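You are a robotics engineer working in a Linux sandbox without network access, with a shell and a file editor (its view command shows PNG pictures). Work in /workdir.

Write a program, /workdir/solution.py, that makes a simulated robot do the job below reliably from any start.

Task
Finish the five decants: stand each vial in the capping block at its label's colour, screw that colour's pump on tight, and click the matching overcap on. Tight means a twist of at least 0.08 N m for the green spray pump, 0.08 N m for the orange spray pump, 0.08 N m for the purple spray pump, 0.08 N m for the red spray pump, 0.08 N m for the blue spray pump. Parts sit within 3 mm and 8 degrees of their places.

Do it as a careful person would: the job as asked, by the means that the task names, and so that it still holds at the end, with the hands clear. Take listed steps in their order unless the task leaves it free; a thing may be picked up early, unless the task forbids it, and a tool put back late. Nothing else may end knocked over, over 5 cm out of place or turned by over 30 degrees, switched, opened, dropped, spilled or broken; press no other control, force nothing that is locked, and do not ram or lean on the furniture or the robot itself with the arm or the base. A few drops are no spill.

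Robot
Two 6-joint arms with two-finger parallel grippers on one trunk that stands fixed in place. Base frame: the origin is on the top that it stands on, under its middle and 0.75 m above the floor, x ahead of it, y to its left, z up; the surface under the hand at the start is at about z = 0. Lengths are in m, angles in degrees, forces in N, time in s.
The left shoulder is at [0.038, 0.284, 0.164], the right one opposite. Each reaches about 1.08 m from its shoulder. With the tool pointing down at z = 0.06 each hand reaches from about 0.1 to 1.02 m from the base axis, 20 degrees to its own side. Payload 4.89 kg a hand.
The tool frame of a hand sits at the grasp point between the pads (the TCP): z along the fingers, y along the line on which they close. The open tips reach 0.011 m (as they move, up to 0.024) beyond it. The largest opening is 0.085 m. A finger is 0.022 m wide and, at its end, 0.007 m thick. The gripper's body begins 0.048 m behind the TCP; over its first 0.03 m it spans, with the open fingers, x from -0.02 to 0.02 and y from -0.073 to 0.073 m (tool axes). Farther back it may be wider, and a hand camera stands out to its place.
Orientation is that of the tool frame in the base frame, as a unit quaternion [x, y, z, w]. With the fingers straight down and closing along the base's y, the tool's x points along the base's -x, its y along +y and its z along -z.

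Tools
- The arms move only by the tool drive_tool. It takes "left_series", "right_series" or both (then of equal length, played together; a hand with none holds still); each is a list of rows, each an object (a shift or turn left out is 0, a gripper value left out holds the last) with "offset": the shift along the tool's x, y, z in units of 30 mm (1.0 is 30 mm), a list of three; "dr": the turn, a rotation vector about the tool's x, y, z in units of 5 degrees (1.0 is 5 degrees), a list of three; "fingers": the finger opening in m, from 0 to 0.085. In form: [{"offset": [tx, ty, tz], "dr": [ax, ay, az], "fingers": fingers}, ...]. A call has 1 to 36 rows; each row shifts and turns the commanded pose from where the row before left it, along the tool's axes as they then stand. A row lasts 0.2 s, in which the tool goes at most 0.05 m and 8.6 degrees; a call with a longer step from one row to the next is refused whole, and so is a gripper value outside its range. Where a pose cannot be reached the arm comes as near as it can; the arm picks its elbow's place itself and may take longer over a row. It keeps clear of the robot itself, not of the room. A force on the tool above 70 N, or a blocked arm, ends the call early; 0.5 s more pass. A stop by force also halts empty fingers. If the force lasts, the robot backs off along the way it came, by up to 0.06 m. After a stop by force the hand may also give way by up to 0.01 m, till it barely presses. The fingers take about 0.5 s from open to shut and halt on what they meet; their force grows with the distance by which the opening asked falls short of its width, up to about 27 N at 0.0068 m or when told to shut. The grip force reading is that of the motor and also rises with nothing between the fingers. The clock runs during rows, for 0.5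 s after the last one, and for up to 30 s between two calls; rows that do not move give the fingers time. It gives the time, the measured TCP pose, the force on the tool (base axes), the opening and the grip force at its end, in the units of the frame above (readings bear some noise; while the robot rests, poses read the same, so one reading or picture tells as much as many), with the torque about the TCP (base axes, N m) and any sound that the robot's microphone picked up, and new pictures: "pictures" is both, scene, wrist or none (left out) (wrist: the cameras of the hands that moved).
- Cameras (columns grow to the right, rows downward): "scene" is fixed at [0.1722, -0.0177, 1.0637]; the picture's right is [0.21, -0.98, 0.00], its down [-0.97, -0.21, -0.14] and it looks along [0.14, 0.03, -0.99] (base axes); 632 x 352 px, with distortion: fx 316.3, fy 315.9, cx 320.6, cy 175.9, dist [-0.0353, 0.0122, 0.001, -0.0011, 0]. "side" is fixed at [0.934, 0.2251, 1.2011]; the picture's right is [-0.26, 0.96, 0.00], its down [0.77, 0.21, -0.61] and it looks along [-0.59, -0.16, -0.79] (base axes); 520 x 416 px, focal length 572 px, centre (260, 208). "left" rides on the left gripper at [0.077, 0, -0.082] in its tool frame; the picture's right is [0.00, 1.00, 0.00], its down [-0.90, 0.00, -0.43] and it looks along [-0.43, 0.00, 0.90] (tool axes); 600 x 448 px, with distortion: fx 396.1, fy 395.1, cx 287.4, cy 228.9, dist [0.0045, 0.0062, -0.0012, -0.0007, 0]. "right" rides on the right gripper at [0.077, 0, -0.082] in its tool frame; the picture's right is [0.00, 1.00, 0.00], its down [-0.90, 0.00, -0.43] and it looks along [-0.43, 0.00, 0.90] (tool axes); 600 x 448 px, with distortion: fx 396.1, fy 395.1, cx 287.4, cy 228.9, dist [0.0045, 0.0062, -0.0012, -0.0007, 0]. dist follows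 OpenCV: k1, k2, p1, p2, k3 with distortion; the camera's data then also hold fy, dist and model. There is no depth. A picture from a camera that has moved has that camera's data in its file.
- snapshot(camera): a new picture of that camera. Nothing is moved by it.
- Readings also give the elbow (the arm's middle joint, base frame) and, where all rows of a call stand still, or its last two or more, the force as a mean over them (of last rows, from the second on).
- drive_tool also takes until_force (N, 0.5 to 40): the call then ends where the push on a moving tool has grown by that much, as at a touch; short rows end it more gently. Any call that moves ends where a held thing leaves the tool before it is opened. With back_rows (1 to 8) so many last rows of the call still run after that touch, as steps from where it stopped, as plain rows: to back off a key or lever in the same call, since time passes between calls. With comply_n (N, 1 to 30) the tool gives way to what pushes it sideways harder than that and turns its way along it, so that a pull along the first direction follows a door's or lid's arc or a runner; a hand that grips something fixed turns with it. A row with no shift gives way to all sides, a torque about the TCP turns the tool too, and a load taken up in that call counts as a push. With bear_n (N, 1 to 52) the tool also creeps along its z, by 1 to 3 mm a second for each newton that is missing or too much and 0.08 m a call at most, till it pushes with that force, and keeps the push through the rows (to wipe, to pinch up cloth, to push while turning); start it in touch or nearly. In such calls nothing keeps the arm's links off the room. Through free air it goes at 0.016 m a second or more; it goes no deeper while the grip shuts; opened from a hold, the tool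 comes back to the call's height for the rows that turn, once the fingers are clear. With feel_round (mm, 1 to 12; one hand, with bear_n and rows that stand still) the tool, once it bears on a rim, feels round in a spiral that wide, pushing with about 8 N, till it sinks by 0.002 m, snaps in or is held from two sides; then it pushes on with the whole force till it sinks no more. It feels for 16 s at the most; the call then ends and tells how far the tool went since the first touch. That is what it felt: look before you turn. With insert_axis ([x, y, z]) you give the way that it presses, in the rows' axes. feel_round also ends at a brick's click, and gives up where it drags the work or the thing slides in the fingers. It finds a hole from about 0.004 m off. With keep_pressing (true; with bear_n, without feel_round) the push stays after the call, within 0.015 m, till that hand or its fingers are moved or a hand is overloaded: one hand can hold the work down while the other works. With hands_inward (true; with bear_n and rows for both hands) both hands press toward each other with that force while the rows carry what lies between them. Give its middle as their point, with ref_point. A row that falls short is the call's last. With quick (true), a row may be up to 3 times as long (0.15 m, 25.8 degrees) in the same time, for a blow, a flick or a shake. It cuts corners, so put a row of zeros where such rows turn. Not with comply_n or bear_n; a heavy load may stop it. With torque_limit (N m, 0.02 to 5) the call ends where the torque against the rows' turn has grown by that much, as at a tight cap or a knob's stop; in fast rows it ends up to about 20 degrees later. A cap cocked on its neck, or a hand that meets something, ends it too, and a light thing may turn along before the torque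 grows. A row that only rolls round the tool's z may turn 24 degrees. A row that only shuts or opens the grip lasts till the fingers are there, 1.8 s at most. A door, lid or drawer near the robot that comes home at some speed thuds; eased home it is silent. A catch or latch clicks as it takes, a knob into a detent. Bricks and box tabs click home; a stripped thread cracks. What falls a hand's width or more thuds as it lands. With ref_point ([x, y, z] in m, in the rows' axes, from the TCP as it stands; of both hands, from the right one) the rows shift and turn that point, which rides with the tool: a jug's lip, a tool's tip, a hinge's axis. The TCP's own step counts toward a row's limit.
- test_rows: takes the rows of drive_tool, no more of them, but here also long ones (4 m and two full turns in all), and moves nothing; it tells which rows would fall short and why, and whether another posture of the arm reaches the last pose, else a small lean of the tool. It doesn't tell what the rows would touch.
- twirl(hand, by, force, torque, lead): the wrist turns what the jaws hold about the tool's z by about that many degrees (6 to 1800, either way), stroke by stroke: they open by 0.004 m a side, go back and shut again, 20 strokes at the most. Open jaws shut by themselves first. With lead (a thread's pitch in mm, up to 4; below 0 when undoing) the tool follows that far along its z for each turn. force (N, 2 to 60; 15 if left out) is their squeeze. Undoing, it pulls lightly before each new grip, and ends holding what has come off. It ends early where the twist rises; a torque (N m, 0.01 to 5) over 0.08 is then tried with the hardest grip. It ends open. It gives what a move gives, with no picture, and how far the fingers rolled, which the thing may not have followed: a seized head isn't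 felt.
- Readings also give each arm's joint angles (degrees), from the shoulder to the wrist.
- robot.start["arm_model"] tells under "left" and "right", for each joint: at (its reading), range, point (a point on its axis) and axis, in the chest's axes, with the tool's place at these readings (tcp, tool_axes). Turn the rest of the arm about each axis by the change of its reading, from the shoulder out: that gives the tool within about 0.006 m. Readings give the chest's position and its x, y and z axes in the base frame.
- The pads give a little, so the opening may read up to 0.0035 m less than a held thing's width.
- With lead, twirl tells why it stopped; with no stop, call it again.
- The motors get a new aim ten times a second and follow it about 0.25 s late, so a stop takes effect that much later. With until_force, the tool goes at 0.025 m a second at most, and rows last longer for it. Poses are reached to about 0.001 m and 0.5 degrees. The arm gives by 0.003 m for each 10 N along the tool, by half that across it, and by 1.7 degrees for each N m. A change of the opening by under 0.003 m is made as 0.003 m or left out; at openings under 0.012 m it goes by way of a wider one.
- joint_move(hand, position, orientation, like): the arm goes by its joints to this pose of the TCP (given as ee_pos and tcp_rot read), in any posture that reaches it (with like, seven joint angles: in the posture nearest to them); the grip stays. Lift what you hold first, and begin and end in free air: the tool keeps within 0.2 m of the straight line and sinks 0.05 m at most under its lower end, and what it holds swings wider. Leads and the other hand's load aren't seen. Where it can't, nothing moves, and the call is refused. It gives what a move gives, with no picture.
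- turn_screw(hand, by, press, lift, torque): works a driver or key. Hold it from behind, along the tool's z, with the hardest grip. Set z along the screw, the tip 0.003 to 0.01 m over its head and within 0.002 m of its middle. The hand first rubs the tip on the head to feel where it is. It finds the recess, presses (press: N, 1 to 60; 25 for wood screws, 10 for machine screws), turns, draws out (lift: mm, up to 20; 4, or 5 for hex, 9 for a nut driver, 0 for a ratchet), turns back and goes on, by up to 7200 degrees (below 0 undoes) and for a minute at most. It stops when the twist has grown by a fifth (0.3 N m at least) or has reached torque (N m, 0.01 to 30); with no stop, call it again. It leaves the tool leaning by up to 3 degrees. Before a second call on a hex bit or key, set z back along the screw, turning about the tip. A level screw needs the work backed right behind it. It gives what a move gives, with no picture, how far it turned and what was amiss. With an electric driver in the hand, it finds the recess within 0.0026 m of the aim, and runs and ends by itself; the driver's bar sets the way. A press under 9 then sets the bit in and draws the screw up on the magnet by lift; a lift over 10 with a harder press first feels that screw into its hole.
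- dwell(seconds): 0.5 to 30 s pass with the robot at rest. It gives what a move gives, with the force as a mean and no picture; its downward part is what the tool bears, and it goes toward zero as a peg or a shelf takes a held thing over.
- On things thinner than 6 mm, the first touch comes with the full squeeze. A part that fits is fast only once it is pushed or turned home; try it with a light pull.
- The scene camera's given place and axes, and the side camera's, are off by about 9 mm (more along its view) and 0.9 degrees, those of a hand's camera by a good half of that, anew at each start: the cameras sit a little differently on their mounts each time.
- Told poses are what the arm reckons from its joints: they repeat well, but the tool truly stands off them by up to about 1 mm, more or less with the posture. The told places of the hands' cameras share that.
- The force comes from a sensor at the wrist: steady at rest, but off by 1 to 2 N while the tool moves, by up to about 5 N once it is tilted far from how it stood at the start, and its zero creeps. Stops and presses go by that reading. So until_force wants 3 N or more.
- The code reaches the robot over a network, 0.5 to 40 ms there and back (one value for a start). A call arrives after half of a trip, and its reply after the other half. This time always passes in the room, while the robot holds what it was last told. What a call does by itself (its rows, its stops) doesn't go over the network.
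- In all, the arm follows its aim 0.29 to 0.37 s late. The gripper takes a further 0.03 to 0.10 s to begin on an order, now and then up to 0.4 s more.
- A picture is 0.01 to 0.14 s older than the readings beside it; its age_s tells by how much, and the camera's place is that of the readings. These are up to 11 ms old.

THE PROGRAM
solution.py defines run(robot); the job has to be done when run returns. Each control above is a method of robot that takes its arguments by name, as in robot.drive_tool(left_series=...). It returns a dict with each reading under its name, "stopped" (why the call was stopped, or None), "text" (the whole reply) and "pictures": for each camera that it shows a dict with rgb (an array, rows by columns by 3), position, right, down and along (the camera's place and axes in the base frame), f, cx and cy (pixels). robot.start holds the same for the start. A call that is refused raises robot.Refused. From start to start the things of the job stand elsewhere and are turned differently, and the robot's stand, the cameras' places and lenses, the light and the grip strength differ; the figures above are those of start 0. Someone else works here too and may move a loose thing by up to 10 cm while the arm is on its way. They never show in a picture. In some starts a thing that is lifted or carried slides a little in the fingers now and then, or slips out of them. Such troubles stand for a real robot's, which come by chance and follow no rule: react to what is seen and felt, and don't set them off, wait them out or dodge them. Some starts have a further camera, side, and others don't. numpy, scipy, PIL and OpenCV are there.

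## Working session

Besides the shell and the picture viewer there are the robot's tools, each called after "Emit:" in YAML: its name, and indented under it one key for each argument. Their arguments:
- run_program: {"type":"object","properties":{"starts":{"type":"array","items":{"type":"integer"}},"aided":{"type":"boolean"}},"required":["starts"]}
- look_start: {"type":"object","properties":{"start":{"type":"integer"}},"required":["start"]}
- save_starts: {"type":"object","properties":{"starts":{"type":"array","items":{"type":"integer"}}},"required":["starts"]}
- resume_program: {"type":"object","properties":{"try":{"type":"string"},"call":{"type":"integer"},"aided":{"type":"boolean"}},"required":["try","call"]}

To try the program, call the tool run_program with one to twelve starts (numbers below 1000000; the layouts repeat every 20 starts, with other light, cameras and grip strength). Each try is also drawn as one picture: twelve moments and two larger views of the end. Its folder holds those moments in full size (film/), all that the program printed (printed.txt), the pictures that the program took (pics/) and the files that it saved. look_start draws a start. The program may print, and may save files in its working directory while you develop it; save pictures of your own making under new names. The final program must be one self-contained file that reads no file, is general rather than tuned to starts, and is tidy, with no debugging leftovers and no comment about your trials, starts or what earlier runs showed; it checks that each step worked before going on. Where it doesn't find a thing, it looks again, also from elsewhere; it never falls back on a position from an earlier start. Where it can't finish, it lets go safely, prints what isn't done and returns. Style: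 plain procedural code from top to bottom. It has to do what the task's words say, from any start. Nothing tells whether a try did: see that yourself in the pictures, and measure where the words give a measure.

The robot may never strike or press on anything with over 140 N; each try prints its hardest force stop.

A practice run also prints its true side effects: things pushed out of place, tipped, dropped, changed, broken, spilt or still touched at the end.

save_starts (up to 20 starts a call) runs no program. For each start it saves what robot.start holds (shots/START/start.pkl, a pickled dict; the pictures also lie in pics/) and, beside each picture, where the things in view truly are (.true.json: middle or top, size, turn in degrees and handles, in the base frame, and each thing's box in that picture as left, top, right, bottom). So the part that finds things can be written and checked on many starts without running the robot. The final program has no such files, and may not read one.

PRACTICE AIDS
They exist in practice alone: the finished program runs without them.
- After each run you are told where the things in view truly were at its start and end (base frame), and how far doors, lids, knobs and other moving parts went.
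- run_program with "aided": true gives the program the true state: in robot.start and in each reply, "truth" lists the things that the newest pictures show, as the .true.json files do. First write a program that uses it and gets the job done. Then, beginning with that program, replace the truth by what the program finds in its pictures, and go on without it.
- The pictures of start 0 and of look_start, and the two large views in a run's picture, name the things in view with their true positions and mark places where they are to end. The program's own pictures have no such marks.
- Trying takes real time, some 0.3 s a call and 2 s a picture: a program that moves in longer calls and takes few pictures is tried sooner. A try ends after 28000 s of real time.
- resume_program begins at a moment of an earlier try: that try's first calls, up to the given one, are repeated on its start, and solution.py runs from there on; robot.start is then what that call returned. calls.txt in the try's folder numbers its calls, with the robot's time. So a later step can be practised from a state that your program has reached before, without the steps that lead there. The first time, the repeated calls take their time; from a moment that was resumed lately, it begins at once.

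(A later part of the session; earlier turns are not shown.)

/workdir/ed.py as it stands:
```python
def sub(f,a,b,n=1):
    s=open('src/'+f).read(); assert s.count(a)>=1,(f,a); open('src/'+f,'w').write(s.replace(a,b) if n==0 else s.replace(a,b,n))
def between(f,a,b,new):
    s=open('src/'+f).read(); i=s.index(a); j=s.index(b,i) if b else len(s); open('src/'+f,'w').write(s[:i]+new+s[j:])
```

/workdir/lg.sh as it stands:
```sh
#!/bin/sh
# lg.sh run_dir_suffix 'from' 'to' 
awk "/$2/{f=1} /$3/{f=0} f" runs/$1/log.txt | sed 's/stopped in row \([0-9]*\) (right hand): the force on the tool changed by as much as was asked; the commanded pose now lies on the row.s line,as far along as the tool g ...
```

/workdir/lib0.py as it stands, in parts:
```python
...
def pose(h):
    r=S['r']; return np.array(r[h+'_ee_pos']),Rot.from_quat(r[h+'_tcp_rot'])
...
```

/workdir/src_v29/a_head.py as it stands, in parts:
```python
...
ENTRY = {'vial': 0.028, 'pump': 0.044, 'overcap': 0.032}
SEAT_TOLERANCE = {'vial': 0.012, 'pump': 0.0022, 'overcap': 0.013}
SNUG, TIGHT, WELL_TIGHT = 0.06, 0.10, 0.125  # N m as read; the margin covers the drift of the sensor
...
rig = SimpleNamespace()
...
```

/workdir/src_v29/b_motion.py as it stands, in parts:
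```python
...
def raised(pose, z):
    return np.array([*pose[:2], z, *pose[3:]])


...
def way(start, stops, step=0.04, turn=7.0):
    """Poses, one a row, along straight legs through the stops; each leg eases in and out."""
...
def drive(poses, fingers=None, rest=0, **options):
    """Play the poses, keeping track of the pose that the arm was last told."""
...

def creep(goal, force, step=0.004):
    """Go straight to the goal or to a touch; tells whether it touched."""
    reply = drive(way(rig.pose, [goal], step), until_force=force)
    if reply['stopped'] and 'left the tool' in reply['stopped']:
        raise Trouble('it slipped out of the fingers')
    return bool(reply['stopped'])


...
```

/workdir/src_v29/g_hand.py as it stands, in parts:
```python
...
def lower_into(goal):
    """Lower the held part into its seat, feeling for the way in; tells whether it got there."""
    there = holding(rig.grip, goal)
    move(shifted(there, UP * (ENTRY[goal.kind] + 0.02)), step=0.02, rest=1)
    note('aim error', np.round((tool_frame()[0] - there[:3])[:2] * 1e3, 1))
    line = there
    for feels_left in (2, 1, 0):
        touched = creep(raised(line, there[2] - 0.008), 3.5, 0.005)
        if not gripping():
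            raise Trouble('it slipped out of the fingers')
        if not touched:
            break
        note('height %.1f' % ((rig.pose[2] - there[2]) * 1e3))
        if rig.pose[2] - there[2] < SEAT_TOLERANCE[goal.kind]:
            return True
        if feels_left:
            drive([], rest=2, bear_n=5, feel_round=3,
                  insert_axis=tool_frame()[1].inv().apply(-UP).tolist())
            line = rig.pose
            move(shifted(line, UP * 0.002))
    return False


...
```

Emit:
run_program:
  starts: [112,113,114,115,116,117,118,119,120,121,122,129]

```text
start 112: the program ran to its end; ended at 833 s after 645 calls; force stops 0; side effects: none; picture: runs/029_start112/film.png
truly, at the start (base frame, m): capping block middle [0.215, 0.102, 0.016], turned 32.0 degrees; citrus decant vial middle [0.242, 0.384, 0.034], turned -84.0 degrees; amber decant vial middle [0.203, 0.298, 0.034], turned -84.0 degrees; violet decant vial middle [0.254, 0.277, 0.034], turned -84.0 degrees; cedar decant vial middle [0.248, 0.33, 0.034], turned -84.0 degrees; marine decant vial middle [0.198, 0.352, 0.034], turned -84.0 degrees; green spray pump middle [0.258, -0.141, 0.036], turned -64.0 degrees; green overcap middle [0.23, -0.196, 0.034], turned -64.0 degrees; orange spray pump middle [0.291, -0.207, 0.036], turned -64.0 degrees; orange overcap middle [0.181, -0.097, 0.034], turned -64.0 degrees; purple spray pump middle [0.226, -0.075, 0.036], turned -64.0 degrees; purple overcap middle [0.246, -0.229, 0.034], turned -64.0 degrees; red spray pump middle [0.275, -0.174, 0.036], turned -64.0 degrees; red overcap middle [0.197, -0.13, 0.034], turned -64.0 degrees; blue spray pump middle [0.242, -0.108, 0.036], turned -64.0 degrees; blue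 overcap middle [0.214, -0.163, 0.034], turned -64.0 degrees
truly, at the end (base frame, m): capping block middle [0.214, 0.099, 0.016], turned 33.0 degrees; citrus decant vial middle [0.142, 0.052, 0.04], turned -150.0 degrees; amber decant vial middle [0.178, 0.076, 0.04], turned -149.0 degrees; violet decant vial middle [0.214, 0.099, 0.04], turned -150.0 degrees; cedar decant vial middle [0.25, 0.123, 0.04], turned -59.0 degrees; marine decant vial middle [0.286, 0.146, 0.04], turned -150.0 degrees; green spray pump middle [0.142, 0.052, 0.056], turned -83.0 degrees; green overcap middle [0.142, 0.052, 0.074], turned 51.0 degrees; orange spray pump middle [0.178, 0.076, 0.056], turned 11.0 degrees; orange overcap middle [0.178, 0.076, 0.073], turned -90.0 degrees; purple spray pump middle [0.214, 0.099, 0.056], turned -84.0 degrees; purple overcap middle [0.214, 0.099, 0.073], turned 63.0 degrees; red spray pump middle [0.25, 0.123, 0.056], turned -37.0 degrees; red overcap middle [0.25, 0.123, 0.073], turned -86.0 degrees; blue spray pump middle [0.286, 0.146, 0.056], turned -91.0 degrees; blue overcap middle [0.286, 0.146, 0.073], turned -86.0 degrees
All five decants are finished.

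start 113: the program ran to its end; ended at 780 s after 628 calls; force stops 0; side effects: none; picture: runs/029_start113/film.png
truly, at the start (base frame, m): capping block middle [0.22, 0.138, 0.016], turned -73.0 degrees; citrus decant vial middle [0.316, 0.414, 0.034], turned -107.0 degrees; amber decant vial middle [0.246, 0.351, 0.034], turned -107.0 degrees; violet decant vial middle [0.283, 0.31, 0.034], turned -107.0 degrees; cedar decant vial middle [0.3, 0.362, 0.034], turned -107.0 degrees; marine decant vial middle [0.262, 0.402, 0.034], turned -107.0 degrees; green spray pump middle [0.253, -0.106, 0.036], turned -95.0 degrees; green overcap middle [0.201, -0.139, 0.034], turned -95.0 degrees; orange spray pump middle [0.247, -0.18, 0.036], turned -95.0 degrees; orange overcap middle [0.21, -0.028, 0.034], turned -95.0 degrees; purple spray pump middle [0.26, -0.033, 0.036], turned -95.0 degrees; purple overcap middle [0.197, -0.176, 0.034], turned -95.0 degrees; red spray pump middle [0.25, -0.143, 0.036], turned -95.0 degrees; red overcap middle [0.207, -0.065, 0.034], turned -95.0 degrees; blue spray pump middle [0.257, -0.069, 0.036], turned -95.0 degrees; blue overcap middle [0.204, -0.102, 0.034], turned -95.0 degrees
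truly, at the end (base frame, m): capping block middle [0.22, 0.138, 0.016], turned -73.0 degrees; citrus decant vial middle [0.194, 0.22, 0.04], turned -165.0 degrees; amber decant vial middle [0.207, 0.179, 0.04], turned -75.0 degrees; violet decant vial middle [0.22, 0.138, 0.04], turned -75.0 degrees; cedar decant vial middle [0.233, 0.097, 0.04], turned -75.0 degrees; marine decant vial middle [0.246, 0.056, 0.04], turned -75.0 degrees; green spray pump middle [0.194, 0.22, 0.056], turned -71.0 degrees; green overcap middle [0.194, 0.22, 0.073], turned 1.0 degrees; orange spray pump middle [0.207, 0.179, 0.056], turned 46.0 degrees; orange overcap middle [0.207, 0.179, 0.073], turned -93.0 degrees; purple spray pump middle [0.22, 0.138, 0.056], turned -104.0 degrees; purple overcap middle [0.22, 0.138, 0.073], turned 43.0 degrees; red spray pump middle [0.233, 0.097, 0.056], turned 32.0 degrees; red overcap middle [0.233, 0.097, 0.073], turned -89.0 degrees; blue spray pump middle [0.246, 0.056, 0.056], turned -100.0 degrees; blue overcap middle [0.246, 0.056, 0.073], turned -70.0 degrees
All five decants are finished.

start 114: the program ran to its end; ended at 790 s after 751 calls; force stops 0; side effects: none; picture: runs/029_start114/film.png
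truly, at the start (base frame, m): capping block middle [0.185, 0.183, 0.016], turned -67.0 degrees; citrus decant vial middle [0.291, 0.464, 0.034], turned -97.0 degrees; amber decant vial middle [0.234, 0.39, 0.034], turned -97.0 degrees; violet decant vial middle [0.278, 0.357, 0.034], turned -97.0 degrees; cedar decant vial middle [0.285, 0.411, 0.034], turned -97.0 degrees; marine decant vial middle [0.24, 0.443, 0.034], turned -97.0 degrees; green spray pump middle [0.294, -0.04, 0.036], turned -85.0 degrees; green overcap middle [0.248, -0.082, 0.034], turned -85.0 degrees; orange spray pump middle [0.301, -0.114, 0.036], turned -85.0 degrees; orange overcap middle [0.238, 0.029, 0.034], turned -85.0 degrees; purple spray pump middle [0.287, 0.033, 0.036], turned -85.0 degrees; purple overcap middle [0.251, -0.119, 0.034], turned -85.0 degrees; red spray pump middle [0.298, -0.077, 0.036], turned -85.0 degrees; red overcap middle [0.241, -0.008, 0.034], turned -85.0 degrees; blue spray pump middle [0.291, -0.004, 0.036], turned -85.0 degrees; blue overcap middle [0.245, -0.045, 0.034], turned -85.0 degrees
truly, at the end (base frame, m): capping block middle [0.185, 0.183, 0.016], turned -67.0 degrees; citrus decant vial middle [0.151, 0.262, 0.04], turned -69.0 degrees; amber decant vial middle [0.168, 0.222, 0.04], turned -69.0 degrees; violet decant vial middle [0.185, 0.183, 0.04], turned 21.0 degrees; cedar decant vial middle [0.202, 0.143, 0.04], turned 21.0 degrees; marine decant vial middle [0.219, 0.104, 0.04], turned -69.0 degrees; green spray pump middle [0.151, 0.262, 0.056], turned -38.0 degrees; green overcap middle [0.151, 0.262, 0.073], turned 27.0 degrees; orange spray pump middle [0.168, 0.222, 0.056], turned 66.0 degrees; orange overcap middle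 [0.168, 0.222, 0.073], turned -73.0 degrees; purple spray pump middle [0.185, 0.183, 0.056], turned 10.0 degrees; purple overcap middle [0.185, 0.183, 0.073], turned 80.0 degrees; red spray pump middle [0.202, 0.143, 0.056], turned -28.0 degrees; red overcap middle [0.202, 0.143, 0.073], turned -66.0 degrees; blue spray pump middle [0.219, 0.104, 0.056], turned -39.0 degrees; blue overcap middle [0.219, 0.104, 0.073], turned -69.0 degrees
All five decants are finished.

start 115: the program ran to its end; ended at 809 s after 643 calls; force stops 0; side effects: none; picture: runs/029_start115/film.png
truly, at the start (base frame, m): capping block middle [0.207, 0.073, 0.016], turned -80.0 degrees; citrus decant vial middle [0.274, 0.367, 0.034], turned -102.0 degrees; amber decant vial middle [0.211, 0.298, 0.034], turned -102.0 degrees; violet decant vial middle [0.252, 0.261, 0.034], turned -102.0 degrees; cedar decant vial middle [0.263, 0.314, 0.034], turned -102.0 degrees; marine decant vial middle [0.222, 0.35, 0.034], turned -102.0 degrees; green spray pump middle [0.277, -0.16, 0.036], turned -91.0 degrees; green overcap middle [0.227, -0.197, 0.034], turned -91.0 degrees; orange spray pump middle [0.276, -0.234, 0.036], turned -91.0 degrees; orange overcap middle [0.228, -0.086, 0.034], turned -91.0 degrees; purple spray pump middle [0.278, -0.086, 0.036], turned -91.0 degrees; purple overcap middle [0.226, -0.234, 0.034], turned -91.0 degrees; red spray pump middle [0.277, -0.197, 0.036], turned -91.0 degrees; red overcap middle [0.228, -0.123, 0.034], turned -91.0 degrees; blue spray pump middle [0.278, -0.123, 0.036], turned -91.0 degrees; blue overcap middle [0.227, -0.16, 0.034], turned -91.0 degrees
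truly, at the end (base frame, m): capping block middle [0.206, 0.073, 0.016], turned -80.0 degrees; citrus decant vial middle [0.192, 0.158, 0.04], turned -83.0 degrees; amber decant vial middle [0.199, 0.115, 0.04], turned -83.0 degrees; violet decant vial middle [0.206, 0.073, 0.04], turned -83.0 degrees; cedar decant vial middle [0.214, 0.03, 0.04], turned 7.0 degrees; marine decant vial middle [0.221, -0.012, 0.04], turned -83.0 degrees; green spray pump middle [0.192, 0.158, 0.056], turned -55.0 degrees; green overcap middle [0.192, 0.158, 0.073], turned 26.0 degrees; orange spray pump middle [0.199, 0.115, 0.056], turned 65.0 degrees; orange overcap middle [0.199, 0.115, 0.073], turned -82.0 degrees; purple spray pump middle [0.206, 0.073, 0.056], turned -31.0 degrees; purple overcap middle [0.206, 0.073, 0.073], turned 55.0 degrees; red spray pump middle [0.214, 0.03, 0.056], turned -29.0 degrees; red overcap middle [0.214, 0.03, 0.073], turned -91.0 degrees; blue spray pump middle [0.221, -0.012, 0.056], turned -44.0 degrees; blue overcap middle [0.221, -0.012, 0.073], turned -80.0 degrees
All five decants are finished.

start 116: the program ran to its end; ended at 805 s after 648 calls; force stops 0; side effects: none; picture: runs/029_start116/film.png
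truly, at the start (base frame, m): capping block middle [0.241, 0.077, 0.016], turned -125.0 degrees; citrus decant vial middle [0.298, 0.37, 0.034], turned -80.0 degrees; amber decant vial middle [0.265, 0.282, 0.034], turned -80.0 degrees; violet decant vial middle [0.317, 0.264, 0.034], turned -80.0 degrees; cedar decant vial middle [0.307, 0.317, 0.034], turned -80.0 degrees; marine decant vial middle [0.255, 0.335, 0.034], turned -80.0 degrees; green spray pump middle [0.322, -0.163, 0.036], turned -88.0 degrees; green overcap middle [0.274, -0.201, 0.034], turned -88.0 degrees; orange spray pump middle [0.325, -0.237, 0.036], turned -88.0 degrees; orange overcap middle [0.27, -0.09, 0.034], turned -88.0 degrees; purple spray pump middle [0.32, -0.089, 0.036], turned -88.0 degrees; purple overcap middle [0.275, -0.238, 0.034], turned -88.0 degrees; red spray pump middle [0.324, -0.2, 0.036], turned -88.0 degrees; red overcap middle [0.271, -0.127, 0.034], turned -88.0 degrees; blue spray pump middle [0.321, -0.126, 0.036], turned -88.0 degrees; blue overcap middle [0.272, -0.164, 0.034], turned -88.0 degrees
truly, at the end (base frame, m): capping block middle [0.241, 0.076, 0.016], turned -125.0 degrees; citrus decant vial middle [0.291, 0.147, 0.04], turned -128.0 degrees; amber decant vial middle [0.266, 0.111, 0.04], turned -128.0 degrees; violet decant vial middle [0.241, 0.076, 0.04], turned -38.0 degrees; cedar decant vial middle [0.217, 0.041, 0.04], turned -38.0 degrees; marine decant vial middle [0.192, 0.006, 0.04], turned -128.0 degrees; green spray pump middle [0.291, 0.147, 0.056], turned -34.0 degrees; green overcap middle [0.291, 0.147, 0.073], turned 28.0 degrees; orange spray pump middle [0.266, 0.111, 0.056], turned 56.0 degrees; orange overcap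 middle [0.266, 0.111, 0.073], turned -98.0 degrees; purple spray pump middle [0.241, 0.076, 0.056], turned -28.0 degrees; purple overcap middle [0.241, 0.076, 0.073], turned 64.0 degrees; red spray pump middle [0.217, 0.041, 0.056], turned -23.0 degrees; red overcap middle [0.217, 0.041, 0.073], turned -80.0 degrees; blue spray pump middle [0.192, 0.006, 0.056], turned -40.0 degrees; blue overcap middle [0.192, 0.006, 0.073], turned -70.0 degrees
All five decants are finished.

start 117: the program ran to its end; ended at 854 s after 660 calls; force stops 0; side effects: none; picture: runs/029_start117/film.png
truly, at the start (base frame, m): capping block middle [0.208, 0.072, 0.016], turned -73.0 degrees; citrus decant vial middle [0.317, 0.354, 0.034], turned -93.0 degrees; amber decant vial middle [0.196, 0.267, 0.028], turned -80.0 degrees; violet decant vial middle [0.311, 0.246, 0.034], turned -93.0 degrees; cedar decant vial middle [0.314, 0.3, 0.034], turned -93.0 degrees; marine decant vial middle [0.268, 0.33, 0.034], turned -93.0 degrees; green spray pump middle [0.242, -0.154, 0.036], turned -90.0 degrees; green overcap middle [0.192, -0.191, 0.034], turned -90.0 degrees; orange spray pump middle [0.242, -0.228, 0.036], turned -90.0 degrees; orange overcap middle [0.192, -0.08, 0.034], turned -90.0 degrees; purple spray pump middle [0.242, -0.08, 0.036], turned -90.0 degrees; purple overcap middle [0.192, -0.228, 0.034], turned -90.0 degrees; red spray pump middle [0.242, -0.191, 0.036], turned -90.0 degrees; red overcap middle [0.192, -0.117, 0.034], turned -90.0 degrees; blue spray pump middle [0.242, -0.117, 0.036], turned -90.0 degrees; blue overcap middle [0.192, -0.154, 0.034], turned -90.0 degrees
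truly, at the end (base frame, m): capping block middle [0.209, 0.07, 0.016], turned -73.0 degrees; citrus decant vial middle [0.183, 0.152, 0.04], turned -165.0 degrees; amber decant vial middle [0.196, 0.111, 0.04], turned -75.0 degrees; violet decant vial middle [0.209, 0.07, 0.04], turned 15.0 degrees; cedar decant vial middle [0.222, 0.029, 0.04], turned 15.0 degrees; marine decant vial middle [0.234, -0.012, 0.04], turned -76.0 degrees; green spray pump middle [0.183, 0.152, 0.056], turned -67.0 degrees; green overcap middle [0.183, 0.152, 0.073], turned 27.0 degrees; orange spray pump middle [0.196, 0.111, 0.056], turned 93.0 degrees; orange overcap middle [0.196, 0.111, 0.074], turned -86.0 degrees; purple spray pump middle [0.209, 0.07, 0.056], turned -84.0 degrees; purple overcap middle [0.209, 0.07, 0.073], turned 67.0 degrees; red spray pump middle [0.222, 0.029, 0.056], turned 29.0 degrees; red overcap middle [0.222, 0.029, 0.073], turned -79.0 degrees; blue spray pump middle [0.234, -0.012, 0.056], turned -87.0 degrees; blue overcap middle [0.234, -0.012, 0.073], turned -78.0 degrees
All five decants are finished.

start 118: the program ran to its end; ended at 808 s after 640 calls; force stops 0; side effects: none; picture: runs/029_start118/film.png
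truly, at the start (base frame, m): capping block middle [0.238, 0.075, 0.016], turned 9.0 degrees; citrus decant vial middle [0.255, 0.313, 0.034], turned -101.0 degrees; amber decant vial middle [0.192, 0.243, 0.034], turned -101.0 degrees; violet decant vial middle [0.234, 0.207, 0.034], turned -101.0 degrees; cedar decant vial middle [0.245, 0.26, 0.034], turned -101.0 degrees; marine decant vial middle [0.203, 0.296, 0.034], turned -101.0 degrees; green spray pump middle [0.269, -0.138, 0.036], turned -83.0 degrees; green overcap middle [0.224, -0.181, 0.034], turned -83.0 degrees; orange spray pump middle [0.278, -0.212, 0.036], turned -83.0 degrees; orange overcap middle [0.211, -0.071, 0.034], turned -83.0 degrees; purple spray pump middle [0.26, -0.065, 0.036], turned -83.0 degrees; purple overcap middle [0.229, -0.218, 0.034], turned -83.0 degrees; red spray pump middle [0.274, -0.175, 0.036], turned -83.0 degrees; red overcap middle [0.215, -0.108, 0.034], turned -83.0 degrees; blue spray pump middle [0.265, -0.102, 0.036], turned -83.0 degrees; blue overcap middle [0.22, -0.145, 0.034], turned -83.0 degrees
truly, at the end (base frame, m): capping block middle [0.238, 0.074, 0.016], turned 8.0 degrees; citrus decant vial middle [0.153, 0.062, 0.04], turned -84.0 degrees; amber decant vial middle [0.195, 0.068, 0.04], turned -174.0 degrees; violet decant vial middle [0.238, 0.074, 0.04], turned -175.0 degrees; cedar decant vial middle [0.28, 0.081, 0.04], turned -175.0 degrees; marine decant vial middle [0.323, 0.087, 0.04], turned -174.0 degrees; green spray pump middle [0.153, 0.062, 0.056], turned -87.0 degrees; green overcap middle [0.153, 0.062, 0.073], turned 33.0 degrees; orange spray pump middle [0.195, 0.068, 0.056], turned 69.0 degrees; orange overcap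 middle [0.195, 0.068, 0.073], turned -87.0 degrees; purple spray pump middle [0.238, 0.074, 0.056], turned -79.0 degrees; purple overcap middle [0.238, 0.074, 0.073], turned 76.0 degrees; red spray pump middle [0.28, 0.081, 0.056], turned 32.0 degrees; red overcap middle [0.28, 0.081, 0.073], turned -84.0 degrees; blue spray pump middle [0.323, 0.087, 0.056], turned -126.0 degrees; blue overcap middle [0.323, 0.087, 0.073], turned -122.0 degrees
All five decants are finished.

start 119: the program ran to its end; ended at 857 s after 660 calls; force stops 0; side effects: none; picture: runs/029_start119/film.png
truly, at the start (base frame, m): capping block middle [0.216, 0.038, 0.016], turned -180.0 degrees; citrus decant vial middle [0.277, 0.248, 0.034], turned -123.0 degrees; amber decant vial middle [0.193, 0.206, 0.034], turned -123.0 degrees; violet decant vial middle [0.218, 0.158, 0.034], turned -123.0 degrees; cedar decant vial middle [0.248, 0.203, 0.034], turned -123.0 degrees; marine decant vial middle [0.222, 0.252, 0.034], turned -123.0 degrees; green spray pump middle [0.313, -0.111, 0.036], turned -80.0 degrees; green overcap middle [0.269, -0.156, 0.034], turned -80.0 degrees; orange spray pump middle [0.325, -0.184, 0.036], turned -80.0 degrees; orange overcap middle [0.251, -0.046, 0.034], turned -80.0 degrees; purple spray pump middle [0.3, -0.038, 0.036], turned -80.0 degrees; purple overcap middle [0.275, -0.192, 0.034], turned -80.0 degrees; red spray pump middle [0.319, -0.147, 0.036], turned -80.0 degrees; red overcap middle [0.257, -0.083, 0.034], turned -80.0 degrees; blue spray pump middle [0.306, -0.074, 0.036], turned -80.0 degrees; blue overcap middle [0.263, -0.119, 0.034], turned -80.0 degrees
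truly, at the end (base frame, m): capping block middle [0.216, 0.037, 0.016], turned 180.0 degrees; citrus decant vial middle [0.302, 0.037, 0.04], turned 179.0 degrees; amber decant vial middle [0.259, 0.037, 0.04], turned 177.0 degrees; violet decant vial middle [0.216, 0.037, 0.04], turned 177.0 degrees; cedar decant vial middle [0.173, 0.037, 0.04], turned 177.0 degrees; marine decant vial middle [0.13, 0.038, 0.04], turned 177.0 degrees; green spray pump middle [0.302, 0.037, 0.056], turned 2.0 degrees; green overcap middle [0.302, 0.037, 0.073], turned -3.0 degrees; orange spray pump middle [0.259, 0.037, 0.056], turned 82.0 degrees; orange overcap middle [0.259, 0.037, 0.073], turned -98.0 degrees; purple spray pump middle [0.216, 0.037, 0.056], turned 17.0 degrees; purple overcap middle [0.216, 0.037, 0.073], turned 59.0 degrees; red spray pump middle [0.173, 0.037, 0.056], turned -12.0 degrees; red overcap middle [0.173, 0.037, 0.073], turned -102.0 degrees; blue spray pump middle [0.13, 0.038, 0.056], turned -40.0 degrees; blue overcap middle [0.13, 0.038, 0.073], turned -79.0 degrees
All five decants are finished.

start 120: the program ran to its end; ended at 825 s after 649 calls; force stops 0; side effects: none; picture: runs/029_start120/film.png
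truly, at the start (base frame, m): capping block middle [0.195, 0.111, 0.016], turned 119.0 degrees; citrus decant vial middle [0.28, 0.434, 0.034], turned -89.0 degrees; amber decant vial middle [0.233, 0.352, 0.034], turned -89.0 degrees; violet decant vial middle [0.281, 0.326, 0.034], turned -89.0 degrees; cedar decant vial middle [0.281, 0.38, 0.034], turned -89.0 degrees; marine decant vial middle [0.232, 0.406, 0.034], turned -89.0 degrees; green spray pump middle [0.285, -0.113, 0.036], turned -94.0 degrees; green overcap middle [0.233, -0.147, 0.034], turned -94.0 degrees; orange spray pump middle [0.28, -0.187, 0.036], turned -94.0 degrees; orange overcap middle [0.24, -0.036, 0.034], turned -94.0 degrees; purple spray pump middle [0.289, -0.039, 0.036], turned -94.0 degrees; purple overcap middle [0.23, -0.184, 0.034], turned -94.0 degrees; red spray pump middle [0.282, -0.15, 0.036], turned -94.0 degrees; red overcap middle [0.237, -0.073, 0.034], turned -94.0 degrees; blue spray pump middle [0.287, -0.076, 0.036], turned -94.0 degrees; blue overcap middle [0.235, -0.11, 0.034], turned -94.0 degrees
truly, at the end (base frame, m): capping block middle [0.195, 0.111, 0.016], turned 119.0 degrees; citrus decant vial middle [0.237, 0.036, 0.04], turned -153.0 degrees; amber decant vial middle [0.216, 0.073, 0.04], turned -61.0 degrees; violet decant vial middle [0.195, 0.11, 0.04], turned 27.0 degrees; cedar decant vial middle [0.174, 0.148, 0.04], turned 27.0 degrees; marine decant vial middle [0.153, 0.186, 0.04], turned -63.0 degrees; green spray pump middle [0.237, 0.036, 0.056], turned -41.0 degrees; green overcap middle [0.237, 0.036, 0.073], turned 21.0 degrees; orange spray pump middle [0.216, 0.073, 0.056], turned 65.0 degrees; orange overcap middle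 [0.216, 0.073, 0.073], turned -46.0 degrees; purple spray pump middle [0.195, 0.11, 0.056], turned -30.0 degrees; purple overcap middle [0.195, 0.11, 0.073], turned 62.0 degrees; red spray pump middle [0.174, 0.148, 0.056], turned -28.0 degrees; red overcap middle [0.174, 0.148, 0.073], turned -49.0 degrees; blue spray pump middle [0.153, 0.186, 0.056], turned -37.0 degrees; blue overcap middle [0.153, 0.186, 0.073], turned -68.0 degrees
All five decants are finished.

start 121: the program ran to its end; ended at 1024 s after 754 calls; force stops 0; side effects: none; picture: runs/029_start121/film.png
truly, at the start (base frame, m): capping block middle [0.193, 0.03, 0.016], turned -28.0 degrees; citrus decant vial middle [0.316, 0.367, 0.034], turned -90.0 degrees; amber decant vial middle [0.269, 0.286, 0.034], turned -90.0 degrees; violet decant vial middle [0.317, 0.259, 0.034], turned -90.0 degrees; cedar decant vial middle [0.317, 0.313, 0.034], turned -90.0 degrees; marine decant vial middle [0.269, 0.34, 0.034], turned -90.0 degrees; green spray pump middle [0.256, -0.161, 0.036], turned -90.0 degrees; green overcap middle [0.206, -0.198, 0.034], turned -90.0 degrees; orange spray pump middle [0.256, -0.235, 0.036], turned -90.0 degrees; orange overcap middle [0.206, -0.087, 0.034], turned -90.0 degrees; purple spray pump middle [0.256, -0.087, 0.036], turned -90.0 degrees; purple overcap middle [0.206, -0.235, 0.034], turned -90.0 degrees; red spray pump middle [0.256, -0.198, 0.036], turned -90.0 degrees; red overcap middle [0.206, -0.124, 0.034], turned -90.0 degrees; blue spray pump middle [0.256, -0.124, 0.036], turned -90.0 degrees; blue overcap middle [0.206, -0.161, 0.034], turned -90.0 degrees
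truly, at the end (base frame, m): capping block middle [0.193, 0.03, 0.016], turned -28.0 degrees; citrus decant vial middle [0.118, 0.071, 0.04], turned -121.0 degrees; amber decant vial middle [0.156, 0.051, 0.04], turned 149.0 degrees; violet decant vial middle [0.193, 0.03, 0.04], turned -118.0 degrees; cedar decant vial middle [0.231, 0.01, 0.04], turned -121.0 degrees; marine decant vial middle [0.269, -0.011, 0.04], turned 149.0 degrees; green spray pump middle [0.118, 0.071, 0.056], turned -63.0 degrees; green overcap middle [0.118, 0.071, 0.073], turned 29.0 degrees; orange spray pump middle [0.156, 0.051, 0.056], turned 66.0 degrees; orange overcap middle [0.156, 0.05, 0.074], turned -83.0 degrees; purple spray pump middle [0.193, 0.03, 0.056], turned -76.0 degrees; purple overcap middle [0.193, 0.03, 0.073], turned 80.0 degrees; red spray pump middle [0.231, 0.01, 0.056], turned 38.0 degrees; red overcap middle [0.231, 0.01, 0.073], turned -74.0 degrees; blue spray pump middle [0.269, -0.011, 0.056], turned -74.0 degrees; blue overcap middle [0.269, -0.011, 0.073], turned -67.0 degrees
purple overcap: the overcap does not click on
All five decants are finished.

start 122: the program ran to its end; ended at 767 s after 638 calls; force stops 0; side effects: none; picture: runs/029_start122/film.png
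truly, at the start (base frame, m): capping block middle [0.236, 0.089, 0.016], turned -102.0 degrees; citrus decant vial middle [0.251, 0.358, 0.034], turned -108.0 degrees; amber decant vial middle [0.181, 0.295, 0.034], turned -108.0 degrees; violet decant vial middle [0.218, 0.255, 0.034], turned -108.0 degrees; cedar decant vial middle [0.235, 0.306, 0.034], turned -108.0 degrees; marine decant vial middle [0.197, 0.347, 0.034], turned -108.0 degrees; green spray pump middle [0.305, -0.161, 0.036], turned -85.0 degrees; green overcap middle [0.259, -0.202, 0.034], turned -85.0 degrees; orange spray pump middle [0.311, -0.235, 0.036], turned -85.0 degrees; orange overcap middle [0.25, -0.092, 0.034], turned -85.0 degrees; purple spray pump middle [0.299, -0.087, 0.036], turned -85.0 degrees; purple overcap middle [0.262, -0.239, 0.034], turned -85.0 degrees; red spray pump middle [0.308, -0.198, 0.036], turned -85.0 degrees; red overcap middle [0.253, -0.128, 0.034], turned -85.0 degrees; blue spray pump middle [0.302, -0.124, 0.036], turned -85.0 degrees; blue overcap middle [0.256, -0.165, 0.034], turned -85.0 degrees
truly, at the end (base frame, m): capping block middle [0.237, 0.089, 0.016], turned -102.0 degrees; citrus decant vial middle [0.254, 0.173, 0.04], turned -104.0 degrees; amber decant vial middle [0.245, 0.131, 0.04], turned -104.0 degrees; violet decant vial middle [0.236, 0.089, 0.04], turned -105.0 degrees; cedar decant vial middle [0.228, 0.046, 0.04], turned -105.0 degrees; marine decant vial middle [0.219, 0.004, 0.04], turned -105.0 degrees; green spray pump middle [0.254, 0.173, 0.056], turned -31.0 degrees; green overcap middle [0.254, 0.173, 0.073], turned 25.0 degrees; orange spray pump middle [0.245, 0.131, 0.056], turned 59.0 degrees;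 orange overcap middle [0.245, 0.131, 0.073], turned -94.0 degrees; purple spray pump middle [0.236, 0.089, 0.056], turned 6.0 degrees; purple overcap middle [0.236, 0.089, 0.073], turned 53.0 degrees; red spray pump middle [0.228, 0.046, 0.056], turned -28.0 degrees; red overcap middle [0.227, 0.046, 0.074], turned -89.0 degrees; blue spray pump middle [0.219, 0.004, 0.056], turned -43.0 degrees; blue overcap middle [0.219, 0.004, 0.073], turned -83.0 degrees
All five decants are finished.

start 129: the program ran to its end; ended at 822 s after 642 calls; force stops 1, the hardest at 70 N; side effects: none; picture: runs/029_start129/film.png
truly, at the start (base frame, m): capping block middle [0.249, 0.062, 0.016], turned 121.0 degrees; citrus decant vial middle [0.292, 0.339, 0.034], turned -83.0 degrees; amber decant vial middle [0.254, 0.253, 0.034], turned -83.0 degrees; violet decant vial middle [0.305, 0.232, 0.034], turned -83.0 degrees; cedar decant vial middle [0.298, 0.285, 0.034], turned -83.0 degrees; marine decant vial middle [0.247, 0.306, 0.034], turned -83.0 degrees; green spray pump middle [0.274, -0.157, 0.036], turned -87.0 degrees; green overcap middle [0.226, -0.197, 0.034], turned -87.0 degrees; orange spray pump middle [0.277, -0.231, 0.036], turned -87.0 degrees; orange overcap middle [0.22, -0.086, 0.034], turned -87.0 degrees; purple spray pump middle [0.27, -0.083, 0.036], turned -87.0 degrees; purple overcap middle [0.228, -0.234, 0.034], turned -87.0 degrees; red spray pump middle [0.276, -0.194, 0.036], turned -87.0 degrees; red overcap middle [0.222, -0.123, 0.034], turned -87.0 degrees; blue spray pump middle [0.272, -0.12, 0.036], turned -87.0 degrees; blue overcap middle [0.224, -0.16, 0.034], turned -87.0 degrees
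truly, at the end (base frame, m): capping block middle [0.249, 0.061, 0.016], turned 121.0 degrees; citrus decant vial middle [0.293, -0.013, 0.04], turned -152.0 degrees; amber decant vial middle [0.271, 0.024, 0.04], turned -152.0 degrees; violet decant vial middle [0.249, 0.061, 0.04], turned 28.0 degrees; cedar decant vial middle [0.227, 0.098, 0.04], turned 28.0 degrees; marine decant vial middle [0.205, 0.135, 0.04], turned -62.0 degrees; green spray pump middle [0.293, -0.013, 0.056], turned -100.0 degrees; green overcap middle [0.293, -0.013, 0.074], turned 6.0 degrees; orange spray pump middle [0.271, 0.024, 0.056], turned 76.0 degrees; orange overcap middle [0.271, 0.024, 0.073], turned -59.0 degrees; purple spray pump middle [0.249, 0.061, 0.056], turned -79.0 degrees; purple overcap middle [0.249, 0.061, 0.073], turned 72.0 degrees; red spray pump middle [0.227, 0.098, 0.056], turned 42.0 degrees; red overcap middle [0.227, 0.098, 0.073], turned -84.0 degrees; blue spray pump middle [0.205, 0.135, 0.056], turned -77.0 degrees; blue overcap middle [0.205, 0.135, 0.073], turned -45.0 degrees
All five decants are finished.
```

```bash
cd /workdir; python rep.py 29 | grep -v '^ P' | cut -c1-300; grep -v ' test ' runs/029_start129/log.txt | grep -m1 -B14 -A6 "stops so far" | cut -c1-330
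```

```text
## runs/029_start112
 Vg: h6 | Vo: h18 FEEL h6 B[-0.5, -2.5, 0.4, 1.3] | Vp: h18 FEEL h7 | Vr: h6 | Vb: h5
 Og: h1 | Oo: h1 | Op: h10 | Or: h10 | Ob: h1 <real time 695 cpu 55>
## runs/029_start113
 Vg: h6 | Vo: h6 | Vp: h5 | Vr: h6 | Vb: h6
 Og: h10 | Oo: h11 | Op: h11 | Or: h11 | Ob: h11 <real time 640 cpu 51>
## runs/029_start114
 Vg: h7 | Vo: h19 FEEL h6 | Vp: h6 | Vr: h6 | Vb: h5
 Og: h10 | Oo: h1 | Op: h10 | Or: h10 | Ob: h10 <real time 631 cpu 50>
## runs/029_start115
 Vg: SLID [ 0. 0.6 -2.3] 1.5 [0.72 1.26 1.11] h18 FEEL h5 | Vo: SLID [ 0. 0. -2.7] 1.6 [0.62 1.03 1.03] h4 | Vp: h19 FEEL h7 | Vr: h18 FEEL h7 | Vb: h18 FEEL h7
 Og: h11 | Oo: h10 | Op: h-0 top0.6 | Or: h1 | Ob: h0 top0.6 <real time 656 cpu 52>
## runs/029_start116
 Vg: h6 | Vo: h19 FEEL h6 | Vp: h6 | Vr: h6 | Vb: h6
 Og: h10 | Oo: h10 | Op: h0 | Or: h9 | Ob: h11 <real time 633 cpu 51>
## runs/029_start117
 Vg: h20 FEEL h6 B[0.7, -1.4, 0.3, -0.2] | Vo: h7 | Vp: h6 | Vr: h7 | Vb: h19 FEEL h5
 Og: h10 | Oo: h1 | Op: h10 | Or: h1 | Ob: h10 tint 1.36 <real time 876 cpu 51>
## runs/029_start118
 Vg: SLID [ 0. -0.1 -15.9] 15.0 [0.25 0.98 1.26] h16 FEEL h-4 | Vo: h6 | Vp: h6 | Vr: h6 | Vb: h19 FEEL h5
 Og: h0 | Oo: h10 | Op: h9 | Or: h-0 | Ob: h9 <real time 709 cpu 54>
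## runs/029_start119
 Vg: h18 FEEL h6 | Vo: h6 | Vp: h6 | Vr: h5 | Vb: h6
 Og: h11 top11.0 FEEL top11.0 FEEL | Oo: h11 | Op: h10 | Or: h10 | Ob: h11 <real time 794 cpu 56>
## runs/029_start120
 Vg: SLID [ 0. 0.1 -2. ] 1.4 [1.22 1.24 1.13] h19 FEEL h4 | Vo: h22 FEEL h6 | Vp: h6 | Vr: h20 FEEL h6 | Vb: SLID [ 0. -0.1 -1.7] 6.4 [1.36 1.23 1.11] h18 FEEL h8
 Og: h1 | Oo: h10 top11.1 FEEL | Op: h0 | Or: h9 | Ob: h10 <real time 728 cpu 51>
## runs/029_start121
 Vg: h6 | Vo: h6 | Vp: h19 FEEL h5 | Vr: h6 | Vb: h6
 Og: h10 | Oo: h10 | Op: h10 top11.5 FEEL top11.2 FEEL top11.5 FEEL <TROUBLE the overcap does not click on> | Or: h10 | Ob: h10 <real time 874 cpu 124>
## runs/029_start122
 Vg: h19 FEEL h6 | Vo: h7 | Vp: h19 FEEL h6 | Vr: h6 | Vb: h6
 Og: h1 | Oo: h10 | Op: h10 | Or: h1 | Ob: h0 top0.1 <real time 654 cpu 53>
## runs/029_start129
 Vg: h6 | Vo: h18 FEEL h6 | Vp: h6 | Vr: h6 | Vb: h18 FEEL h6
 Og: h1 | Oo: h10 | Op: h0 | Or: h10 | Ob: h11 <real time 734 cpu 52>
#70 92s drive  [292.2,335.8,96.5] yaw=278.1 z=[-1.9,14.8] F=[0.4,1.6,1.2] Tz=0.02 w=33.6  
#71 95s drive {'until_force': 4} [292.3,336.1,45.8] yaw=277.9 z=[-2.0,14.7] F=[0.7,0.6,0.9] Tz=0.03 w=33.6  
#72 96s drive  [292.3,336.0,45.9] yaw=277.9 z=[-2.0,14.7] F=[0.2,0.5,1.7] Tz=0.02 w=21.1  
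#73 pic held vial green
   >> standing vial green [291.7 339.2   6. ] moved [-0.2 -0.1 -0. ] s 0.96 L 0.84
   >> grasp [-0.2  0.2 -0.1]
#74 98s drive  [292.2,336.1,73.5] yaw=277.9 z=[-2.0,14.7] F=[0.7,1.1,0.5] Tz=0.0 w=21.1  
#78 102s drive  [291.1,-13.8,164.4] yaw=211.7 z=[12.5,7.8] F=[0.6,1.4,1.3] Tz=-0.03 w=21.1  
#79 pic over vial green
   >> edges 158 164 45
   >> block [-0.08  0.26 -0.07 -0.01]
   >> grip [0.  0.2 0. ] 0.6 [1.36 1.24 1.12]
#80 104s drive  [290.7,-14.2,99.7] yaw=211.7 z=[12.5,7.8] F=[0.9,1.0,1.9] Tz=0.0 w=21.1  
   >> aim error [ 0.4 -0.7]
#81 107s drive {'until_force': 3.5} [290.7,-13.9,58.3] yaw=211.2 z=[12.7,7.8] F=[1.1,1.2,1.8] Tz=-0.01 w=21.1 stopped in row 12 (right hand): the force on the tool passed its limit at 70 N (the readings are from after the stop); the commanded pose is now the measured one ['stops so far: 1,the hardest at 70 N']
   >> height 6.4
#82 108s drive  [290.7,-13.9,58.3] yaw=211.2 z=[12.7,7.8] F=[1.5,1.1,2.2] Tz=0.01 w=31.2  ['stops so far: 1,the hardest at 70 N']
#83 109s drive  [290.9,-14.0,83.0] yaw=211.2 z=[12.7,7.8] F=[1.0,1.1,1.6] Tz=-0.03 w=31.2  ['stops so far: 1,the hardest at 70 N']
#84 111s drive  [290.9,-13.7,140.5] yaw=211.2 z=[12.7,7.8] F=[0.3,1.3,1.7] Tz=-0.04 w=31.2  ['stops so far: 1,the hardest at 70 N']
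#88 112s drive  [290.2,-13.8,139.9] yaw=210.8 z=[12.6,7.6] F=[1.0,1.6,2.2] Tz=-0.01 w=31.2  ['stops so far: 1,the hardest at 70 N']
#89 pic after vial green
```

```bash
cd /workdir; ./lg.sh 029_start121 '===== overcap purple' '===== overcap red' 250 | grep -v ' test \|cand\|pic survey\|w=85' | head -70
```

```text
   >> ===== overcap purple
#546 712s drive  [205.4,-236.2,101.4] yaw=90.6 z=[0.2,-0.4] F=[-0.5,1.0,-0.6] Tz=0.01 w=26.9  
#547 pic hover overcap purple
   >> standing overcap purple [ 206.9 -236.4   20.3] moved [ 0.1 -0.6 -0. ] s 0.81 L 0.63
#548 713s drive  [205.3,-236.2,101.5] yaw=90.6 z=[0.2,-0.4] F=[-0.3,1.0,-0.5] Tz=0.0 w=26.9  
#549 716s drive {'until_force': 4} [206.0,-236.6,52.3] yaw=90.6 z=[0.2,-0.4] F=[0.5,1.1,0.2] Tz=0.0 w=26.9  
#550 717s drive  [206.0,-236.6,52.3] yaw=90.6 z=[0.2,-0.4] F=[0.4,1.2,0.1] Tz=0.0 w=16.0  
#551 pic held overcap purple
   >> standing overcap purple [ 206.8 -236.7   20.3] moved [-0.  -0.3  0. ] s 0.73 L 0.90
   >> grasp [ 0.1  0.7 -0. ]
#552 719s drive  [205.6,-236.5,84.3] yaw=90.6 z=[0.2,-0.4] F=[-0.4,0.7,-0.7] Tz=-0.02 w=16.0  
#556 726s drive  [194.1,29.7,165.7] yaw=241.3 z=[1.6,0.3] F=[0.1,0.1,0.2] Tz=-0.01 w=16.0  
#557 pic over overcap purple
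   >> edges 161 169 49
   >> block [ 0.2  -0.12 -0.06  0.19]
   >> grip [-0.   0.5 -0.4] 1.4 [1.5  1.38 1.38]
#558 727s drive  [194.1,28.9,144.1] yaw=241.6 z=[1.6,0.3] F=[-0.4,0.9,-0.6] Tz=0.0 w=16.0  
   >> aim error [-0.1 -0.7]
#559 730s drive {'until_force': 3.5} [194.1,29.8,102.4] yaw=241.6 z=[1.6,0.3] F=[-0.5,1.0,0.4] Tz=0.0 w=16.0 STOP11 
   >> height 10.4
#560 731s drive  [194.1,29.7,102.3] yaw=241.6 z=[1.6,0.3] F=[-0.6,1.1,-0.4] Tz=0.0 w=26.1  
#561 732s drive  [194.2,29.6,127.4] yaw=241.6 z=[1.6,0.3] F=[-0.5,1.0,-0.6] Tz=-0.02 w=26.1  
#562 733s drive  [194.0,29.5,140.0] yaw=241.6 z=[1.6,0.3] F=[0.7,1.1,-1.1] Tz=-0.01 w=26.1  
#566 734s drive  [194.6,30.2,140.3] yaw=241.6 z=[0.0,-0.3] F=[-0.4,1.0,-0.2] Tz=0.01 w=26.1  
#567 pic after overcap purple
   >> edges 156 165 48
   >> block [-0.42  0.25 -0.04 -0.2 ]
   >> tint 1.65
#571 737s drive  [194.0,30.0,140.1] yaw=230.1 z=[-0.1,-0.0] F=[-0.1,0.9,-0.6] Tz=0.0 w=0.0  
#572 737s drive  [194.2,30.0,126.1] yaw=230.1 z=[-0.2,-0.2] F=[-0.5,0.3,0.1] Tz=0.01 w=0.0  
#573 739s drive {'until_force': 3} [194.3,30.6,121.9] yaw=230.1 z=[-0.1,-0.0] F=[-0.3,1.3,0.5] Tz=-0.01 w=0.0 STOP4 
   >> NOTE top 11.5
#574 756s drive {'bear_n': 4,'feel_round': 2} [194.5,31.3,121.2] yaw=230.4 z=[0.0,-0.1] F=[-1.3,0.3,2.5] Tz=-0.01 w=0.0  ['the right tool went since the first touch: [0.0008,0.0008,-0.0002]']
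#575 757s drive  [194.4,30.3,125.4] yaw=229.9 z=[0.0,-0.1] F=[-0.4,0.9,-0.8] Tz=-0.02 w=0.0  
#576 758s drive {'until_force': 3} [194.9,30.5,121.6] yaw=229.9 z=[0.0,-0.1] F=[-0.5,0.9,-0.1] Tz=-0.01 w=0.0 STOP4 
   >> NOTE top 11.2
#577 775s drive {'bear_n': 4,'feel_round': 2} [193.4,29.8,121.5] yaw=229.3 z=[0.1,0.2] F=[0.1,1.0,2.7] Tz=-0.01 w=0.0  ['the right tool went since the first touch: [-0.0006,0.0001,-0.0002]']
#578 776s drive  [194.2,30.6,124.8] yaw=230.4 z=[0.1,0.0] F=[-0.3,0.5,-0.9] Tz=-0.02 w=0.0  
#579 777s drive {'until_force': 3} [193.7,30.7,121.9] yaw=230.4 z=[0.1,0.0] F=[-0.2,1.2,-0.6] Tz=-0.01 w=0.0 STOP4 
   >> NOTE top 11.5
#580 794s drive {'bear_n': 4,'feel_round': 2} [194.0,29.7,121.7] yaw=230.8 z=[-0.2,-0.2] F=[-0.3,1.4,3.2] Tz=-0.02 w=0.0  ['the right tool went since the first touch: [0.0001,-0.0011,0.0001]']
   >> TROUBLE the overcap does not click on
#581 795s drive  [194.4,29.3,121.5] yaw=230.8 z=[-0.1,-0.0] F=[0.2,1.0,5.0] Tz=-0.01 w=10.1  
#582 796s drive  [193.9,28.8,144.8] yaw=230.3 z=[-0.2,-0.1] F=[0.0,0.8,-0.7] Tz=-0.01 w=10.1  
#583 798s drive  [195.1,29.1,145.8] yaw=230.3 z=[-0.2,-0.1] F=[-0.4,0.7,-0.7] Tz=-0.01 w=10.1  
#673 pic after overcap purple
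   >> edges 155 165 48
   >> block [ 0.17 -0.29  0.14  0.01]
   >> tint 1.90
#677 952s drive  [194.2,29.4,140.4] yaw=230.1 z=[0.3,-0.0] F=[-0.6,0.3,-0.2] Tz=0.0 w=0.0  
#678 953s drive  [194.4,29.7,127.1] yaw=230.1 z=[0.3,-0.0] F=[0.4,0.4,0.1] Tz=0.01 w=0.0  
#679 955s drive {'until_force': 3} [194.3,29.8,111.8] yaw=230.1 z=[-0.2,-0.1] F=[0.2,0.9,0.7] Tz=0.0 w=0.0 STOP8 
   >> NOTE top 1.4
#680 958s drive {'until_force': 25} [195.2,30.2,110.5] yaw=230.1 z=[-0.3,0.0] F=[-0.1,-0.1,2.0] Tz=0.0 w=0.0 STOP14 ['heard: snap']
#681 960s drive  [193.7,29.6,139.2] yaw=230.1 z=[-0.3,0.0] F=[0.2,0.6,-0.4] Tz=-0.01 w=0.0  
```

```bash
cd /workdir; for f in runs/01[0-9]_*/log.txt runs/02[0-3]_*/log.txt; do awk -v f=$f '/pic (over|hover) (over)?cap/{c=1} /pic (over|hover) (pump|vial)/{c=0} c&&/feel_round/&&!/w=0.0/{print f; print "   " substr(p,1,120); print "   " substr($0,index($0,"} [")+2,330)} /^#.*drive/{p=$0}' $f; done | head -80
```

```text
runs/022_start30/log.txt
   #920 864s drive {'until_force': 3.5} [194.3,-57.9,105.5] yaw=232.9 z=[-0.0,0.6] F=[0.1,-0.2,0.9] Tz=-0.04 w=16.0 stopped
   [195.3,-56.9,102.1] yaw=232.3 z=[0.3,0.2] F=[0.5,-0.1,4.5] Tz=-0.02 w=16.0  ['the right tool went since the first touch: [0.0009,0.0011,-0.0034]']
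```

```bash
cd /workdir; python - <<'E'
from ed import *
sub('a_head.py',"'overcap': 0.013}","'overcap': 0.004}")
between('b_motion.py','def creep','    if reply[\'stopped\'] and','''def creep(goal, force, step=0.004, slow=0.0):
    """Go to the goal or to a touch, slowly for the last so many m down; tells whether it touched."""
    near = raised(goal, min(goal[2] + slow, max(rig.pose[2], goal[2])))
    poses = way(rig.pose, [near], step) + (way(near, [goal], 0.0015) if slow else [])
    reply = drive(poses, until_force=force)
''')
sub('g_hand.py',"creep(raised(line, there[2] - 0.008), 3.5, 0.005)","creep(raised(line, there[2] - 0.008), 3.5, 0.005, slow=0.018)")
E
./build.sh z_main; grep -n "def creep" -A10 solution.py
```

```text
200:def creep(goal, force, step=0.004, slow=0.0):
201-    """Go to the goal or to a touch, slowly for the last so many m down; tells whether it touched."""
202-    near = raised(goal, min(goal[2] + slow, max(rig.pose[2], goal[2])))
203-    poses = way(rig.pose, [near], step) + (way(near, [goal], 0.0015) if slow else [])
204-    reply = drive(poses, until_force=force)
205-    if reply['stopped'] and 'left the tool' in reply['stopped']:
206-        raise Trouble('it slipped out of the fingers')
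207-    return bool(reply['stopped'])
208-
209-
210-def make_room():
```

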